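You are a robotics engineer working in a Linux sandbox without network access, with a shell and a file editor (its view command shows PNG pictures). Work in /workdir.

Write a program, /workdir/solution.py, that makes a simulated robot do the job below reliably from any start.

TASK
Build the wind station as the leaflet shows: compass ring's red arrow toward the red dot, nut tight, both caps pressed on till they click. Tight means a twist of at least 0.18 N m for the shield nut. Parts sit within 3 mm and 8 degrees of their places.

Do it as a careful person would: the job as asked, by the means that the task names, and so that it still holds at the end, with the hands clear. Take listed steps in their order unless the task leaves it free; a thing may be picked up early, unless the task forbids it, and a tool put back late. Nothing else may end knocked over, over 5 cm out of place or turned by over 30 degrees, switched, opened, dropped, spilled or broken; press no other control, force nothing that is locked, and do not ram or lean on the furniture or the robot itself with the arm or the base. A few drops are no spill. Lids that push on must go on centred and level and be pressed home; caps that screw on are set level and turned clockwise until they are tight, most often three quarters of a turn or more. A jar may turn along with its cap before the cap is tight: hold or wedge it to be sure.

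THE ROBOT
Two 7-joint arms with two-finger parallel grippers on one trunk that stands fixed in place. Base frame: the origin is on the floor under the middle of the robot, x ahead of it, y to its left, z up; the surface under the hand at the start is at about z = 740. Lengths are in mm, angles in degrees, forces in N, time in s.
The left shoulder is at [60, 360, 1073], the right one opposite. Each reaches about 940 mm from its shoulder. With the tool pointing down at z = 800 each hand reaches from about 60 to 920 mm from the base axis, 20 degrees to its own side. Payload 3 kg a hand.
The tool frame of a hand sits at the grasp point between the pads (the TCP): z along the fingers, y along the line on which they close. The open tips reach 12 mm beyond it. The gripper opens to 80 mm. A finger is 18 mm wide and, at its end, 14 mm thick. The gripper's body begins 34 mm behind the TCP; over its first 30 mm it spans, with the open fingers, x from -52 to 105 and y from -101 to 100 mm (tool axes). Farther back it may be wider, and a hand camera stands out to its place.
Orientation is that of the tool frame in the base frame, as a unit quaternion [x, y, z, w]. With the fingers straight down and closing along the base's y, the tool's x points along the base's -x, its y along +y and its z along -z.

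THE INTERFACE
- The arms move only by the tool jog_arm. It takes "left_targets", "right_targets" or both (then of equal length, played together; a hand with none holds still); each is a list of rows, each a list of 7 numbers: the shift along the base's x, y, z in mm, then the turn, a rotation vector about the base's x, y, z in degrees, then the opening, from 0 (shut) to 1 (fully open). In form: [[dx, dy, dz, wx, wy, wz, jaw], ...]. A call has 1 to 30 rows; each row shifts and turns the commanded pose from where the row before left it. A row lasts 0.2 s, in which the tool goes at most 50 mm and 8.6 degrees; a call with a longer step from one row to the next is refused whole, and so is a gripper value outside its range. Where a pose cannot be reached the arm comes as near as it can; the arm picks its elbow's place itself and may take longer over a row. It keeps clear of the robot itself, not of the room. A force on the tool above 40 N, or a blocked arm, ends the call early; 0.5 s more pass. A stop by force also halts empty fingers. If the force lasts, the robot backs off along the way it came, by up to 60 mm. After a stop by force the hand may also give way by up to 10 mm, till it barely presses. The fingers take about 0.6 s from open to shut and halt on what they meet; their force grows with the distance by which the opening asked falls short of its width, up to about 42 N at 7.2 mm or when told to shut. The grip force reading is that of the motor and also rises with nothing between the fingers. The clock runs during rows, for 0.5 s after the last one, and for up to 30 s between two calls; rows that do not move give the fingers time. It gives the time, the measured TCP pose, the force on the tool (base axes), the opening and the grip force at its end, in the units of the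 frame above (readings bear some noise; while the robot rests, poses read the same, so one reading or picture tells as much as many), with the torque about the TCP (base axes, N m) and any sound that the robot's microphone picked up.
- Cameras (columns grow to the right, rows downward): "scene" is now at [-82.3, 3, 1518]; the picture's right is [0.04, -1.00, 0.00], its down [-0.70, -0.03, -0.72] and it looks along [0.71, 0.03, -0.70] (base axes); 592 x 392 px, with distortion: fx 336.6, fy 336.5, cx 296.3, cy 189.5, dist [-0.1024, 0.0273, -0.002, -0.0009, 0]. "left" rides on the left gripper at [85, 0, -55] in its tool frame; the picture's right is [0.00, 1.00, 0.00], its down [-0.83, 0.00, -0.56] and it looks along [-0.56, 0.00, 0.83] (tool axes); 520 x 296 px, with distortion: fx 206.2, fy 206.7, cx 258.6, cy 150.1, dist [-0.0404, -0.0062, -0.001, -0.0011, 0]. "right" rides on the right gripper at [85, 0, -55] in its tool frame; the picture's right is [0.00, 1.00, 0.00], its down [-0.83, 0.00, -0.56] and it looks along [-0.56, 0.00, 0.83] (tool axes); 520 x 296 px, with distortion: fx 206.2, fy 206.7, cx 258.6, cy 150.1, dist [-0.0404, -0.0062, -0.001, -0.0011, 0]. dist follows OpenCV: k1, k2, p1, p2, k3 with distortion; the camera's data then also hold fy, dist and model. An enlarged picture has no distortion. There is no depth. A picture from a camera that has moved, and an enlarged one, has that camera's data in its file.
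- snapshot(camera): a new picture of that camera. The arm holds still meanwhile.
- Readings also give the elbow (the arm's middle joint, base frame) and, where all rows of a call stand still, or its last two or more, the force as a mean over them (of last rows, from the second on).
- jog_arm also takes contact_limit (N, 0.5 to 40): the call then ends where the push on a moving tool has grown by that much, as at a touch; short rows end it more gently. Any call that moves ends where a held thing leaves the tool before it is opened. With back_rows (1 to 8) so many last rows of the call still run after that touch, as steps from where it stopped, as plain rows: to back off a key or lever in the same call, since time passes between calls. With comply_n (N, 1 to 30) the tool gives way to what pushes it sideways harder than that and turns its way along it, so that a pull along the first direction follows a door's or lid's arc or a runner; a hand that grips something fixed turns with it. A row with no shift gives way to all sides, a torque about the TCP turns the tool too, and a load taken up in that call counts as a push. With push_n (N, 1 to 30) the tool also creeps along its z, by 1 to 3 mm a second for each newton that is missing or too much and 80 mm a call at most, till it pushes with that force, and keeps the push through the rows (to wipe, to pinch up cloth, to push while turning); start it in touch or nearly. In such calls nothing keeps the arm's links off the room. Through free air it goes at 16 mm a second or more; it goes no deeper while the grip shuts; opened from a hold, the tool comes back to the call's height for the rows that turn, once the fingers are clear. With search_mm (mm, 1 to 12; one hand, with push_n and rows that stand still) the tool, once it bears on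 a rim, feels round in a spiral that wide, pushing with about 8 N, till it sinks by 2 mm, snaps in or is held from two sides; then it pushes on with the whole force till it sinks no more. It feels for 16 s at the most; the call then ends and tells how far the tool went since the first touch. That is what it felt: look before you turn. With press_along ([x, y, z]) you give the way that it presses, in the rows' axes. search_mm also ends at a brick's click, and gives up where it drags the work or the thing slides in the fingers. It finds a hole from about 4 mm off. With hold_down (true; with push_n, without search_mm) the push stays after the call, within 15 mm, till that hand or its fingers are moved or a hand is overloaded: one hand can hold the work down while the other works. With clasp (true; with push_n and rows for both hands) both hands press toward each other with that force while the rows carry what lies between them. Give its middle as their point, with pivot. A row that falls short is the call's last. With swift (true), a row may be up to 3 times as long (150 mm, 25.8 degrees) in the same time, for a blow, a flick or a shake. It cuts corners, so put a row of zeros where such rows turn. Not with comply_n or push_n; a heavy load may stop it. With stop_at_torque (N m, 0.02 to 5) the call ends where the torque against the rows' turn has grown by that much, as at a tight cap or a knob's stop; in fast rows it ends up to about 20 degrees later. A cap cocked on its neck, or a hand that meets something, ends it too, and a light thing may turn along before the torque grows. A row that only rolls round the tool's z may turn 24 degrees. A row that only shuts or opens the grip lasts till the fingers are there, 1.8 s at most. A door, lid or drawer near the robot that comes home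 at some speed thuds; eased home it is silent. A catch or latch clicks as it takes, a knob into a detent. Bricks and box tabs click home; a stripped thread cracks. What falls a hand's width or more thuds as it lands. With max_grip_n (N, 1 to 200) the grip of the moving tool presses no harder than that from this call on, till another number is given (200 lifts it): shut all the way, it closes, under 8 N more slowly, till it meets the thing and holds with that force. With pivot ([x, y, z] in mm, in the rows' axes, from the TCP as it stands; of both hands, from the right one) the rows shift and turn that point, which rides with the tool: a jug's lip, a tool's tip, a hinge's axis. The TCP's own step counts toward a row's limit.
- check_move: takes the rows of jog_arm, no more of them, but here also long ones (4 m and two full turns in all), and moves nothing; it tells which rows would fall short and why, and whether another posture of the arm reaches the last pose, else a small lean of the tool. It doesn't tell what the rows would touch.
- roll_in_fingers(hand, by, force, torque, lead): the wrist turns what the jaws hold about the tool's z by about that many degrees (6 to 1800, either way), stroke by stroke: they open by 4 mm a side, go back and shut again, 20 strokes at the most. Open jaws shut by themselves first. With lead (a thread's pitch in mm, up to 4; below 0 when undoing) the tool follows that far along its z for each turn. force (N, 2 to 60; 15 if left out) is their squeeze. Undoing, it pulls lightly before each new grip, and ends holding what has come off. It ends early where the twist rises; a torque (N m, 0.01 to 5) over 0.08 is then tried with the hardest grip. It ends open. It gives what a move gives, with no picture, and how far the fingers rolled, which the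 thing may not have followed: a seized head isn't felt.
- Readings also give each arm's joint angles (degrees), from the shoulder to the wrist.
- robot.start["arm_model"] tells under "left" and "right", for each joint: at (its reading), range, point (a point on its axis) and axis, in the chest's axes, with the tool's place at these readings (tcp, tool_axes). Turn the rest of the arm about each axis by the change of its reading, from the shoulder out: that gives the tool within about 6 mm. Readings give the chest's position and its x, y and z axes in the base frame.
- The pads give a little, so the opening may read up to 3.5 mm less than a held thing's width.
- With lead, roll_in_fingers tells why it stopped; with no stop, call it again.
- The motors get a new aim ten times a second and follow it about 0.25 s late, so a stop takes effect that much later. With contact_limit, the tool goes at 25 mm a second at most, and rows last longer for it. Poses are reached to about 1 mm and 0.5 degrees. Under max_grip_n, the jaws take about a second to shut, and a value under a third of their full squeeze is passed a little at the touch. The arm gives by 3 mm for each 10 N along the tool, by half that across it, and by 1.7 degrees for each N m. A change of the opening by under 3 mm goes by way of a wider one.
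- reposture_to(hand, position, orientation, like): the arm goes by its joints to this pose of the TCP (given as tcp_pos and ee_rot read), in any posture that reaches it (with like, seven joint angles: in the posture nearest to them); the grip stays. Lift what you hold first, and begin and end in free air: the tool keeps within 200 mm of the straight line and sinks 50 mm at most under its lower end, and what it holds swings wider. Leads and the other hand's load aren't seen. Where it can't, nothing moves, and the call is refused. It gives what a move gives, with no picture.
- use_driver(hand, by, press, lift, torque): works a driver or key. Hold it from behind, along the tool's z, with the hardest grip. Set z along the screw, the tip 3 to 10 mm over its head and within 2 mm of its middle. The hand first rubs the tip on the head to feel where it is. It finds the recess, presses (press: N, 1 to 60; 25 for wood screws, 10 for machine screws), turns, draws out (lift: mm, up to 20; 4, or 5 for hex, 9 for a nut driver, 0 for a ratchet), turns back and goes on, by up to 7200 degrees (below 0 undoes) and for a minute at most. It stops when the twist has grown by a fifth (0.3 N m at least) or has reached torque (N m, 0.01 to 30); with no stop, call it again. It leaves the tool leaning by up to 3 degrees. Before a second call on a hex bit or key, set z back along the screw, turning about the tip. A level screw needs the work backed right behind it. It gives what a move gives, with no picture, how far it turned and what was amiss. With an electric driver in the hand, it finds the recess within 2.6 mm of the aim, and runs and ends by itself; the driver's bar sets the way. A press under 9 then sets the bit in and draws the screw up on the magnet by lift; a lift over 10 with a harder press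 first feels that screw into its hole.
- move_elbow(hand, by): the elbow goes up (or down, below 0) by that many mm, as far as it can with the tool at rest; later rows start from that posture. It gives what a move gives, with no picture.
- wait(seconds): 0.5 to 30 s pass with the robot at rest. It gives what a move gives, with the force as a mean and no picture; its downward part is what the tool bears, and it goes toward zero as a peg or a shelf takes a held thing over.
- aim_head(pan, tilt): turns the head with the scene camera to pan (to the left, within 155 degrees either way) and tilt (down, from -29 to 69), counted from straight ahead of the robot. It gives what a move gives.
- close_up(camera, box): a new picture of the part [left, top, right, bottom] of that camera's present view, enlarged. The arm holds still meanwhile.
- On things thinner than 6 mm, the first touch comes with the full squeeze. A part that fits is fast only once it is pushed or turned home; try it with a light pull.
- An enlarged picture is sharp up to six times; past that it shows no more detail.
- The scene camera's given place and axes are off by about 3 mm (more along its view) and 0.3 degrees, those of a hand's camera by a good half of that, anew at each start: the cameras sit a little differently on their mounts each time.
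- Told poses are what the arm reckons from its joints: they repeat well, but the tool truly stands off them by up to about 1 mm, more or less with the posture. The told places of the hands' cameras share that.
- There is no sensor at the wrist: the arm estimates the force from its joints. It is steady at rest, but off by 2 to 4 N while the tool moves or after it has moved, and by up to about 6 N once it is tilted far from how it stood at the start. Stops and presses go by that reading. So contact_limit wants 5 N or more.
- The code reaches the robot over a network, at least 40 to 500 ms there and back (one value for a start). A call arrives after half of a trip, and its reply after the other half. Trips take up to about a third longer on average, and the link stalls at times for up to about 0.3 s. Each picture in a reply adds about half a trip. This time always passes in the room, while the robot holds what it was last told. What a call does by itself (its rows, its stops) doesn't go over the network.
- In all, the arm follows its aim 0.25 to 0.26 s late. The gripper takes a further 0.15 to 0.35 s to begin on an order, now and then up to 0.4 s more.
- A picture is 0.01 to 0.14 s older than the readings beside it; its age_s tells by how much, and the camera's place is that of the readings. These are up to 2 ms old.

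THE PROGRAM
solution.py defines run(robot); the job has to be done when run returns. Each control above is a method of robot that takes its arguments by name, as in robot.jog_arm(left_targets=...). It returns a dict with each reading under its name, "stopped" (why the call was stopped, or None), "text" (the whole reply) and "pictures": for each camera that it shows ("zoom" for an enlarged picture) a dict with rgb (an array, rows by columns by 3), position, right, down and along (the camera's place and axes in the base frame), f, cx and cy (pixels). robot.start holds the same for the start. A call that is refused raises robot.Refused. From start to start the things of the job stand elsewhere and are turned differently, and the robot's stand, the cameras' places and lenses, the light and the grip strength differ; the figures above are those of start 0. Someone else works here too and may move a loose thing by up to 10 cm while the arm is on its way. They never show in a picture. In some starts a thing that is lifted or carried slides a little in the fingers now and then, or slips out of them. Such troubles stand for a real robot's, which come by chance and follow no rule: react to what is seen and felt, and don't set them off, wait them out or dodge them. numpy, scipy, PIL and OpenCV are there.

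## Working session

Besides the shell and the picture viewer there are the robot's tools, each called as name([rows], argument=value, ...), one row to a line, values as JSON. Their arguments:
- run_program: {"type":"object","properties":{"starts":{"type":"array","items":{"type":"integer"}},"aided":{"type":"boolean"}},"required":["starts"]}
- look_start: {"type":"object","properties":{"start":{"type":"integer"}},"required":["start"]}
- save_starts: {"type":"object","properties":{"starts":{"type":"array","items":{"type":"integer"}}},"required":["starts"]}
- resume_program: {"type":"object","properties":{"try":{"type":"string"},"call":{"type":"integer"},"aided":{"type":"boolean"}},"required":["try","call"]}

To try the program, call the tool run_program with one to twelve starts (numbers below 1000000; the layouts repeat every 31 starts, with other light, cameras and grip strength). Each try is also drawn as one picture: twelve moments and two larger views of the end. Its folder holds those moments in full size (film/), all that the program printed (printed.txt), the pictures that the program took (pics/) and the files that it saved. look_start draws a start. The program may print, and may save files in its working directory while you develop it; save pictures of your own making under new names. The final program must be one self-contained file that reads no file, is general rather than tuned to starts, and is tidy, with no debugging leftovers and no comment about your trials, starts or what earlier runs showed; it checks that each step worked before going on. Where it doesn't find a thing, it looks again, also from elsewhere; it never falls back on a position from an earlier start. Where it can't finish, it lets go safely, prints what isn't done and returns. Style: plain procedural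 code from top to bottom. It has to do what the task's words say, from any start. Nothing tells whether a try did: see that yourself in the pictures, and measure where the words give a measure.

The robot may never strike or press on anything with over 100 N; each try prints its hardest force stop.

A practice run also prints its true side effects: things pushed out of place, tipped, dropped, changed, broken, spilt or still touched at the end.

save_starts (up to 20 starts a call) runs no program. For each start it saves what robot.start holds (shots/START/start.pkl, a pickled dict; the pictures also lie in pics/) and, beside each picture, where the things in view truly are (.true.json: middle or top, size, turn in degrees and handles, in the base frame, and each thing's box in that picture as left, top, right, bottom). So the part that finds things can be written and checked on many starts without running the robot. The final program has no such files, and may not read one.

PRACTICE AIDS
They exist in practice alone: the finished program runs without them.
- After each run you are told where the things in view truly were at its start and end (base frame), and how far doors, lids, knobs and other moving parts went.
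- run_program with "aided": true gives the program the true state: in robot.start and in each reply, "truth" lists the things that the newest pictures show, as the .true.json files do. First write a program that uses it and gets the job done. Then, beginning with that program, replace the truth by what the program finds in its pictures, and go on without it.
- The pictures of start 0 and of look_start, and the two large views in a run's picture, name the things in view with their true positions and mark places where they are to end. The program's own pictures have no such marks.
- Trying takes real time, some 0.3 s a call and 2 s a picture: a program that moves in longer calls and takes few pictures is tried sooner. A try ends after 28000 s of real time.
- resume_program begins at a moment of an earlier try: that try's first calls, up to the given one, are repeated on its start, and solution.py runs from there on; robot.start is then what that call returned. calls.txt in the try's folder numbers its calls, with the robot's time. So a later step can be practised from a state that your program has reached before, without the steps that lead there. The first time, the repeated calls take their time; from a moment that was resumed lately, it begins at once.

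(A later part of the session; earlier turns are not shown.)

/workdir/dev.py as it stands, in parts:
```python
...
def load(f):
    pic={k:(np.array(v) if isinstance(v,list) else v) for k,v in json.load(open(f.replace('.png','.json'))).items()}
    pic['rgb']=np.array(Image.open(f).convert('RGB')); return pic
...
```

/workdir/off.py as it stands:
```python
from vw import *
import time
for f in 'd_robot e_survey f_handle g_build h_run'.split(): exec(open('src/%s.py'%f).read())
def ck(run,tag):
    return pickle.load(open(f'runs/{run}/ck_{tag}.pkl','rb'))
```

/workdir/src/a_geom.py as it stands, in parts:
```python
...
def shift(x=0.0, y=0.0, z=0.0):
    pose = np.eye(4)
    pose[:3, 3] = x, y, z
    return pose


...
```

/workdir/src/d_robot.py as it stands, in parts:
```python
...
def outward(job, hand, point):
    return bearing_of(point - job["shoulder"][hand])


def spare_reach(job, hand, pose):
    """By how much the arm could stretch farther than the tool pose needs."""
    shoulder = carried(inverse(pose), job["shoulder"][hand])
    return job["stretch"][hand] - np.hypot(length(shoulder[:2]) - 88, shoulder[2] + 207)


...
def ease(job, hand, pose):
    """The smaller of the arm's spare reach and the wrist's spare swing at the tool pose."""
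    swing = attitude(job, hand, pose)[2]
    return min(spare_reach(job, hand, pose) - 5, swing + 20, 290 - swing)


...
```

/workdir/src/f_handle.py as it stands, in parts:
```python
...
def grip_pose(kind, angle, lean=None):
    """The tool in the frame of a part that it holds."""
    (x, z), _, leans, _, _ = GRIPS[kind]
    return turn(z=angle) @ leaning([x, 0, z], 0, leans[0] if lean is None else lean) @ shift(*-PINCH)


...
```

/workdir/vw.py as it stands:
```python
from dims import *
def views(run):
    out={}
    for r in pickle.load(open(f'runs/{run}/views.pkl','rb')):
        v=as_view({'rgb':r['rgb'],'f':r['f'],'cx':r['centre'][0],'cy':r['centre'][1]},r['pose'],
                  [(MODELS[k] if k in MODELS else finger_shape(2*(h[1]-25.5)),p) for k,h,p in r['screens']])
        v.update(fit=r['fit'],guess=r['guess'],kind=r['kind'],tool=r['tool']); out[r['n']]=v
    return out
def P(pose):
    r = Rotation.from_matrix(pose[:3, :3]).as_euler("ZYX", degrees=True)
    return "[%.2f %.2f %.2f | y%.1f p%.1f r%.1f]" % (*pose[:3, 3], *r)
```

```bash
cd /workdir && for s in 0 1 3 7; do echo == $s; awk -v s=6 '/^STEP /{on=($2==s)} on' runs/014_start$s/printed.txt > /tmp/x; grep -a FIT /tmp/x | cut -c1-62 | awk '{printf "%s %s %s %s; ",$5,$6,$7,$8}'; echo; grep -ac stop_at /tmp/x; tail -19 /tmp/x | grep -av "FIT\|CHECK" | sed "s/ q\[[^]]*\]//; s/, /,/g; s/^ *//; s/{'stop_at_torque': 0.27}/TQ/; s/{'seconds': 0.5}//; s/(right hand)//" | cut -c1-150; done
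```

```text
== 0
0.63 [829.98 -31.60 847.41; 0.72 [829.11 -32.36 846.41; 0.78 [828.41 -33.71 845.19; 0.72 [828.09 -33.76 843.75; 0.75 [827.46 -34.98 842.49; 0.72 [827.55 -35.76 841.95; 0.74 [827.62 -35.83 841.11; 
28
400.6 r jog [827.0,-35.5,861.9] F[1.1,-0.5,-1.7] T[0.03,0.07,0.12] w37.8 g0  
403.9 r jog [826.9,-33.8,862.6] F[1.7,3.4,-0.6] T[0.1,0.17,-0.11] w28.8 g42 TQ 
408.5 r jog [827.1,-36.5,861.6] F[1.5,-0.6,-0.9] T[0.08,0.08,0.13] w37.9 g0  
409.6 r jog [827.1,-35.2,862.8] F[1.7,0.4,-1.7] T[0.12,0.11,0.13] w37.9 g0  
412.9 r jog [827.5,-34.7,863.3] F[6.9,2.4,-1.5] T[-0.04,0.07,-0.14] w28.8 g42 TQ 
417.4 r jog [827.3,-35.9,861.9] F[1.1,0.0,-0.7] T[0.04,0.09,0.01] w37.8 g0  
420.6 r jog [827.1,-34.9,862.4] F[1.1,0.1,-2.6] T[0.12,-0.2,-0.31] w27.9 g42 TQ stopped in row 10 : the torque grew by the amount asked; the co
421.8 r wai [827.1,-35.0,862.4] F[-0.7,0.6,-2.4] T[-0.15,-0.1,-0.34] w27.7 g42  
423.1 r jog [827.1,-35.0,862.3] F[0.4,0.0,-1.7] T[0.05,0.0,0.01] w37.7 g0  
424.3 r wai [827.2,-35.0,862.4] F[0.6,-0.1,-1.8] T[0.05,0.01,0.0] w37.7 g0  
427.5 r jog [827.1,-36.4,862.4] F[1.1,1.4,-2.4] T[0.06,0.09,-0.01] w37.7 g0  
429.3 r jog [827.2,-35.8,862.1] F[2.2,2.2,-1.7] T[0.25,0.13,-0.08] w28.3 g42 TQ stopped in row 3 : the torque grew by the amount asked; the com
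430.5 r wai [827.2,-35.8,862.1] F[0.1,2.2,-1.8] T[-0.04,-0.15,0.17] w28.1 g42  
431.8 r jog [827.3,-36.7,862.0] F[1.5,0.7,-1.5] T[0.08,0.06,0.05] w38.2 g0  
433.0 r wai [827.3,-36.5,862.2] F[1.4,0.7,-1.5] T[0.09,0.07,0.02] w38.2 g0  
434.7 r wai [827.4,-36.5,862.2] F[1.3,1.1,-1.7] T[0.09,0.04,-0.01] w38.2 g0  
== 1
0.54 [829.82 -30.17 846.62; 0.72 [828.99 -32.49 845.67; 0.68 [827.93 -34.18 844.92; 0.71 [826.02 -35.86 844.11; 0.72 [824.50 -37.51 843.41; 0.73 [822.75 -38.73 842.35; 0.72 [821.23 -39.65 841.32; 0.72 [818.56 -41.75 840.39; 0.71 [818.31 -41.62 840.36; 
43
534.8 r jog [820.7,-36.0,861.4] F[2.4,-3.0,0.6] T[-0.1,0.32,0.25] w38.4 g1  
535.9 r jog [820.5,-39.2,860.8] F[0.7,0.4,0.5] T[-0.12,0.19,0.12] w38.0 g0  
539.1 r jog [822.0,-44.2,861.1] F[0.7,-5.7,2.0] T[-0.11,0.26,0.11] w29.2 g23 TQ 
543.6 r jog [820.1,-36.0,860.8] F[3.1,-3.7,0.7] T[-0.15,0.26,0.07] w38.8 g1  
544.6 r jog [820.7,-38.5,861.3] F[1.5,-0.3,1.4] T[-0.14,0.19,0.17] w38.0 g0  
545.7 r jog [820.6,-39.9,861.1] F[1.2,-0.7,0.4] T[-0.12,0.24,0.09] w38.0 g0  
547.2 r jog [821.6,-40.7,861.1] F[0.3,-1.8,2.1] T[-0.25,0.2,0.16] w28.8 g23 TQ stopped in row 3 : the torque grew by the amount asked; the com
548.3 r wai [821.6,-40.8,861.1] F[2.3,-0.2,2.1] T[-0.01,0.26,0.22] w28.8 g23  
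549.6 r jog [821.6,-40.6,861.0] F[2.6,0.1,2.2] T[-0.07,0.4,0.18] w37.6 g0  
550.7 r wai [821.6,-40.7,861.1] F[2.5,-0.1,2.8] T[-0.09,0.43,0.18] w37.6 g0  
552.1 r jog [818.2,-42.2,860.9] F[0.3,-0.6,2.3] T[-0.14,0.29,0.03] w37.6 g0  
553.7 r jog [819.1,-42.3,860.8] F[2.7,1.2,2.2] T[-0.08,0.34,0.27] w28.8 g23 TQ stopped in row 3 : the torque grew by the amount asked; the com
554.8 r wai [819.1,-42.3,860.8] F[2.8,-0.2,1.8] T[0.29,0.39,0.27] w28.8 g23  
556.1 r jog [819.0,-42.2,860.8] F[1.5,-0.6,2.1] T[0.01,0.41,0.17] w37.8 g0  
557.2 r wai [819.1,-42.2,860.8] F[1.6,-0.8,1.9] T[0.02,0.45,0.18] w37.8 g0  
558.8 r wai [819.1,-42.3,860.8] F[0.8,-0.7,2.6] T[-0.04,0.42,0.1] w37.8 g0  
== 3
0.60 [830.47 -29.88 848.10; 0.69 [830.31 -29.93 846.32; 0.68 [830.54 -29.62 845.07; 0.71 [830.44 -29.52 843.65; 0.73 [830.41 -29.54 842.35; 0.70 [830.44 -29.82 841.16; 0.72 [830.25 -29.41 841.30; 0.71 [830.59 -29.57 841.22; 
32
363.9 r jog [830.8,-30.4,862.4] F[-0.6,-0.2,-0.1] T[0.26,-0.04,-0.04] w38.1 g0  
367.0 r jog [830.5,-30.0,862.4] F[-1.6,-1.0,2.7] T[0.03,0.28,0.05] w28.9 g31 TQ 
370.5 r jog [830.6,-30.4,862.9] F[0.0,-1.1,2.9] T[0.07,0.18,-0.06] w37.7 g0  
374.0 r jog [830.2,-29.7,862.9] F[-0.6,1.0,-0.2] T[-0.02,-0.03,0.05] w28.1 g31 TQ 
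378.2 r jog [830.8,-30.6,861.7] F[0.2,-0.4,0.0] T[0.01,-0.13,-0.1] w38.5 g0  
380.0 r jog [830.3,-29.5,861.4] F[-1.6,-1.6,0.9] T[-0.03,0.09,-0.4] w28.1 g31 TQ stopped in row 4 : the torque grew by the amount asked; the com
381.2 r wai [830.3,-29.6,861.4] F[-1.5,0.7,1.5] T[-0.22,0.13,-0.12] w28.1 g31  
382.5 r jog [830.4,-29.8,861.4] F[-1.2,0.9,1.0] T[-0.19,0.05,-0.05] w38.1 g0  
383.7 r wai [830.3,-29.6,861.4] F[-0.6,1.2,1.5] T[-0.18,0.12,-0.06] w38.1 g0  
385.3 r jog [830.4,-30.4,861.0] F[-1.0,-1.6,0.4] T[0.06,-0.12,-0.02] w38.1 g0  
387.4 r jog [829.8,-29.8,861.0] F[0.1,1.3,2.5] T[0.07,0.24,-0.31] w28.1 g31 TQ stopped in row 4 : the torque grew by the amount asked; the com
388.6 r wai [829.8,-29.8,861.0] F[0.4,-0.9,3.1] T[-0.1,0.44,0.01] w28.1 g31  
390.2 r jog [829.8,-29.8,861.0] F[1.0,-1.3,1.2] T[0.07,0.09,0.0] w38.1 g0  
391.4 r wai [829.8,-29.8,861.0] F[1.3,-1.4,1.6] T[0.08,0.1,-0.03] w38.1 g0  
393.0 r wai [829.8,-29.8,861.0] F[1.6,-1.3,1.8] T[0.12,0.2,0.0] w38.1 g0  
== 7
0.63 [829.63 -31.63 846.88; 0.74 [828.90 -31.66 845.10; 0.77 [827.95 -33.36 843.46; 0.75 [827.42 -34.08 842.27; 0.74 [826.94 -34.67 840.72; 0.75 [826.63 -35.33 840.13; 0.74 [827.10 -35.41 840.45; 
28
370.3 r jog [826.6,-35.1,860.7] F[0.5,2.9,-0.1] T[-0.22,0.01,-0.1] w38.0 g0  
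373.7 r jog [826.8,-34.0,860.7] F[0.3,3.4,-0.2] T[-0.08,-0.28,0.06] w28.0 g44 TQ 
377.5 r jog [826.8,-35.2,861.2] F[-0.5,1.0,-1.1] T[-0.14,-0.1,-0.01] w38.0 g0  
381.0 r jog [826.8,-34.3,861.1] F[0.6,2.6,-1.0] T[-0.1,-0.14,0.16] w28.5 g44 TQ 
384.8 r jog [826.9,-35.3,860.8] F[0.4,2.1,0.1] T[-0.15,-0.12,0.08] w38.2 g0  
387.7 r jog [826.9,-34.5,860.8] F[-0.8,0.7,-0.9] T[0.09,-0.32,-0.15] w29.0 g44 TQ stopped in row 9 : the torque grew by the amount asked; the com
389.0 r wai [826.9,-34.5,860.8] F[0.1,0.4,-1.2] T[0.18,-0.33,0.02] w29.0 g44  
391.3 r jog [826.9,-34.5,860.9] F[-0.1,0.6,0.1] T[0.05,-0.17,0.06] w38.0 g0  
392.7 r wai [826.9,-34.5,860.8] F[-0.8,0.7,0.0] T[0.04,-0.24,0.08] w38.0 g0  
396.0 r jog [826.5,-36.0,859.8] F[0.1,1.6,-1.0] T[-0.04,-0.1,0.05] w38.0 g0  
397.7 r jog [826.3,-35.6,860.0] F[-2.8,-1.7,-0.6] T[0.03,-0.27,0.0] w27.8 g44 TQ stopped in row 3 : the torque grew by the amount asked; the com
399.1 r wai [826.3,-35.6,860.0] F[-1.8,1.7,-0.3] T[0.03,0.14,-0.09] w27.8 g44  
400.5 r jog [826.4,-35.9,860.0] F[0.2,1.2,-1.1] T[-0.03,0.04,-0.12] w37.8 g0  
401.9 r wai [826.4,-35.8,860.1] F[0.3,1.9,-0.8] T[-0.1,0.05,-0.13] w37.8 g0  
403.9 r wai [826.4,-35.9,860.1] F[0.4,1.7,-1.2] T[-0.08,0.02,-0.09] w37.8 g0  
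```

```bash
cd /workdir && for s in 1 3 0; do echo == $s; awk -v s=6 '/^STEP /{on=($2==s)} on' runs/014_start$s/printed.txt | sed -n 40,48p | sed "s/ T\[[^]]*\]//; s/, /,/g; s/^ *//; s/{'stop_at_torque': 0.27}/TQ/; s/{'seconds': 0.5}//; s/(right hand)//" | cut -c1-150; done; cat > d17.py <<'EOF'
from off import *
job=ck('014_start1','06'); nut=job['mounted'][-1]; axis=shift(*nut['pose'][:3,3])
print(job['shoulder'],job['stretch'])
for x in (0,17):
  for lean in (0,20,28,34,40,46):
    print(x,lean,[round(ease(job,'right',shift(x)@axis @ grip_pose("shield nut", outward(job, 'right', axis[:3, 3]) - a, lean))) for a in np.arange(-4,11)*8.3], round(spare_reach(job,'right',shift(x)@axis @ grip_pose("shield nut", outward(job, 'right', axis[:3, 3]), lean))))
print(pickle.load(open('shots/1/start.pkl','rb'))['arm_model']['right'])
EOF
python3 d17.py
```

```text
== 1
268.1 r jog [828.8,-31.4,865.9] F[1.1,-0.8,1.5] w38.2 g0 q[8,58,20,75,-8,17,-198]  
269.2 r jog [828.5,-33.2,865.3] F[1.2,-0.8,1.5] w38.2 g0 q[6,58,22,75,-12,17,-196]  
272.4 r jog [828.4,-35.3,865.3] F[-3.9,-6.1,2.5] w28.2 g23 q[41,72,-29,45,-6,58,-100] TQ 
276.3 r jog [828.7,-29.3,866.7] F[2.0,-2.1,1.1] w38.4 g1 q[9,58,19,75,-6,17,-201]  
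277.3 r jog [829.0,-31.5,865.1] F[1.0,-1.2,1.4] w38.0 g0 q[7,58,20,75,-10,17,-198]  
278.4 r jog [828.8,-32.9,865.9] F[0.9,-0.6,1.0] w38.0 g0 q[7,58,20,76,-10,17,-198]  
281.4 r jog [829.7,-36.9,865.9] F[0.2,-10.2,5.2] w28.2 g23 q[42,73,-31,44,-4,58,-101] TQ 
FIT 30 shield nut 0.68 [827.93 -34.18 844.92 | y14.5 p0.0 r0.0] d=[-1.07,-1.69,-0.75,0.0,0.0,0.0]
285.8 r jog [827.2,-30.1,863.7] F[4.5,-3.2,2.1] w39.2 g3 q[9,58,19,76,-7,17,-199]  
== 3
290.9 r jog [830.4,-29.9,865.0] F[-1.5,-0.5,0.7] w37.7 g0 q[10,58,17,75,-3,17,-202]  
294.0 r jog [830.2,-29.6,865.0] F[-0.4,0.4,0.6] w28.1 g31 q[44,69,-31,54,-4,48,-108] TQ 
FIT 31 shield nut 0.71 [830.44 -29.52 843.65 | y29.6 p0.0 r0.0] d=[-0.1,0.11,-1.42,0.0,0.0,0.0]
297.7 r jog [830.4,-30.2,863.2] F[-0.9,-1.7,1.2] w38.1 g0 q[10,58,17,74,-3,17,-202]  
300.6 r jog [830.2,-29.7,863.3] F[2.0,-0.5,0.2] w28.1 g31 q[44,69,-31,54,-4,48,-108] TQ 
304.1 r jog [830.4,-29.9,863.3] F[1.1,-1.9,1.7] w38.1 g0 q[10,58,17,75,-4,17,-201]  
307.3 r jog [830.3,-29.9,863.4] F[2.3,1.7,1.4] w28.1 g31 q[44,69,-31,54,-4,47,-108] TQ 
310.6 r jog [830.2,-29.7,864.2] F[-1.0,0.3,1.8] w38.5 g0 q[10,58,17,75,-4,16,-201]  
313.6 r jog [830.3,-29.6,863.9] F[0.3,-0.8,0.4] w28.5 g31 q[44,69,-31,54,-4,48,-108] TQ 
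== 0
316.4 r jog [828.2,-33.2,865.5] F[6.6,2.9,-2.4] w28.0 g42 q[43,72,-32,45,-3,57,-101] TQ 
320.7 r jog [828.1,-34.9,865.0] F[1.8,0.6,0.3] w37.9 g0 q[9,57,18,76,-6,16,-200]  
324.0 r jog [828.1,-33.1,865.1] F[0.9,1.4,0.0] w28.4 g42 q[43,72,-32,45,-4,57,-100] TQ 
327.9 r jog [828.1,-35.0,864.7] F[2.0,1.2,-0.9] w38.4 g0 q[10,57,16,76,-2,17,-202]  
331.2 r jog [828.1,-32.9,865.0] F[1.6,1.4,-2.0] w29.0 g42 q[44,73,-34,45,0,57,-102] TQ 
334.8 r jog [828.3,-34.0,865.0] F[1.7,0.4,-0.9] w37.9 g0 q[11,57,15,76,0,16,-204]  
338.1 r jog [828.5,-33.5,865.3] F[4.5,-0.3,0.5] w28.4 g42 q[44,73,-34,46,0,57,-102] TQ 
342.7 r jog [828.3,-34.6,864.6] F[0.6,1.7,-1.2] w38.4 g0 q[10,57,17,76,-3,17,-202]  
345.9 r jog [828.2,-33.5,865.3] F[1.8,0.9,-2.3] w27.9 g42 q[44,73,-34,46,-1,57,-101] TQ 
{'left': array([  59.9,  359.8, 1072.8]), 'right': array([  59.9, -360.2, 1072.8])} {'left': np.float64(719.4363577794547), 'right': np.float64(719.351207956054)}
0 0 [-39, -40, -40, -40, -40, -40, -40, -40, -39, -39, -38, -38, -37, -36, -36] -35
0 20 [-13, -5, 3, 12, 20, 27, 25, 22, 17, 12, 5, -2, -11, -20, -29] 32
0 28 [-13, -5, 3, 12, 20, 28, 37, 41, 35, 28, 19, 9, -3, -15, -29] 53
0 34 [-13, -5, 3, 12, 20, 28, 37, 45, 47, 39, 28, 16, 2, -13, -29] 66
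0 40 [-13, -5, 3, 12, 20, 28, 37, 45, 53, 47, 36, 22, 6, -12, -31] 76
0 46 [-13, -5, 3, 12, 20, 28, 37, 45, 53, 54, 42, 26, 9, -11, -32] 82
17 0 [-55, -55, -56, -56, -56, -56, -56, -55, -55, -55, -54, -53, -53, -52, -51] -51
17 20 [-14, -5, 3, 11, 12, 11, 9, 6, 2, -3, -10, -17, -26, -35, -44] 17
17 28 [-14, -5, 3, 11, 20, 28, 30, 26, 20, 13, 4, -6, -18, -30, -44] 38
17 34 [-14, -5, 3, 11, 20, 28, 36, 38, 32, 23, 13, 1, -13, -28, -44] 50
17 40 [-14, -5, 3, 11, 20, 28, 36, 44, 41, 32, 21, 7, -9, -26, -45] 60
17 46 [-14, -5, 3, 11, 20, 28, 36, 45, 49, 40, 27, 12, -6, -25, -47] 67
{'at': [6.1, -1.86, 5.17, 124.85, 0.39, 57.03, 11.19], 'range': [[-164.0, 164.0], [-99.0, 99.0], [-164.0, 164.0], [6.0, 174.0], [-164.0, 164.0], [-33.0, 179.0], [-209.0, 119.0]], 'point': [[60.0, -360.0, 0.0], [60.0, -360.0, 0.0], [49.8, -361.1, 315.8], [130.7, -345.0, 318.5], [490.7, -273.7, 178.6], [490.7, -273.7, 178.6], [576.9, -256.5, 71.5]], 'axis': [[0.0, 0.0, 1.0], [-0.1064, 0.9943, 0.0], [-0.0323, -0.0035, 0.9995], [-0.1954, 0.9807, -0.0029], [0.8228, 0.1623, -0.5446], [-0.1917, 0.9814, 0.0028], [-0.0011, 0.0027, -1.0]], 'slides': [False, False, False, False, False, False, False], 'tcp': [576.8, -256.2, -28.5], 'tool_axes': [[-1.0, 0.0024, 0.0011], [0.0024, 1.0, 0.0027], [-0.0011, 0.0027, -1.0]]}
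```

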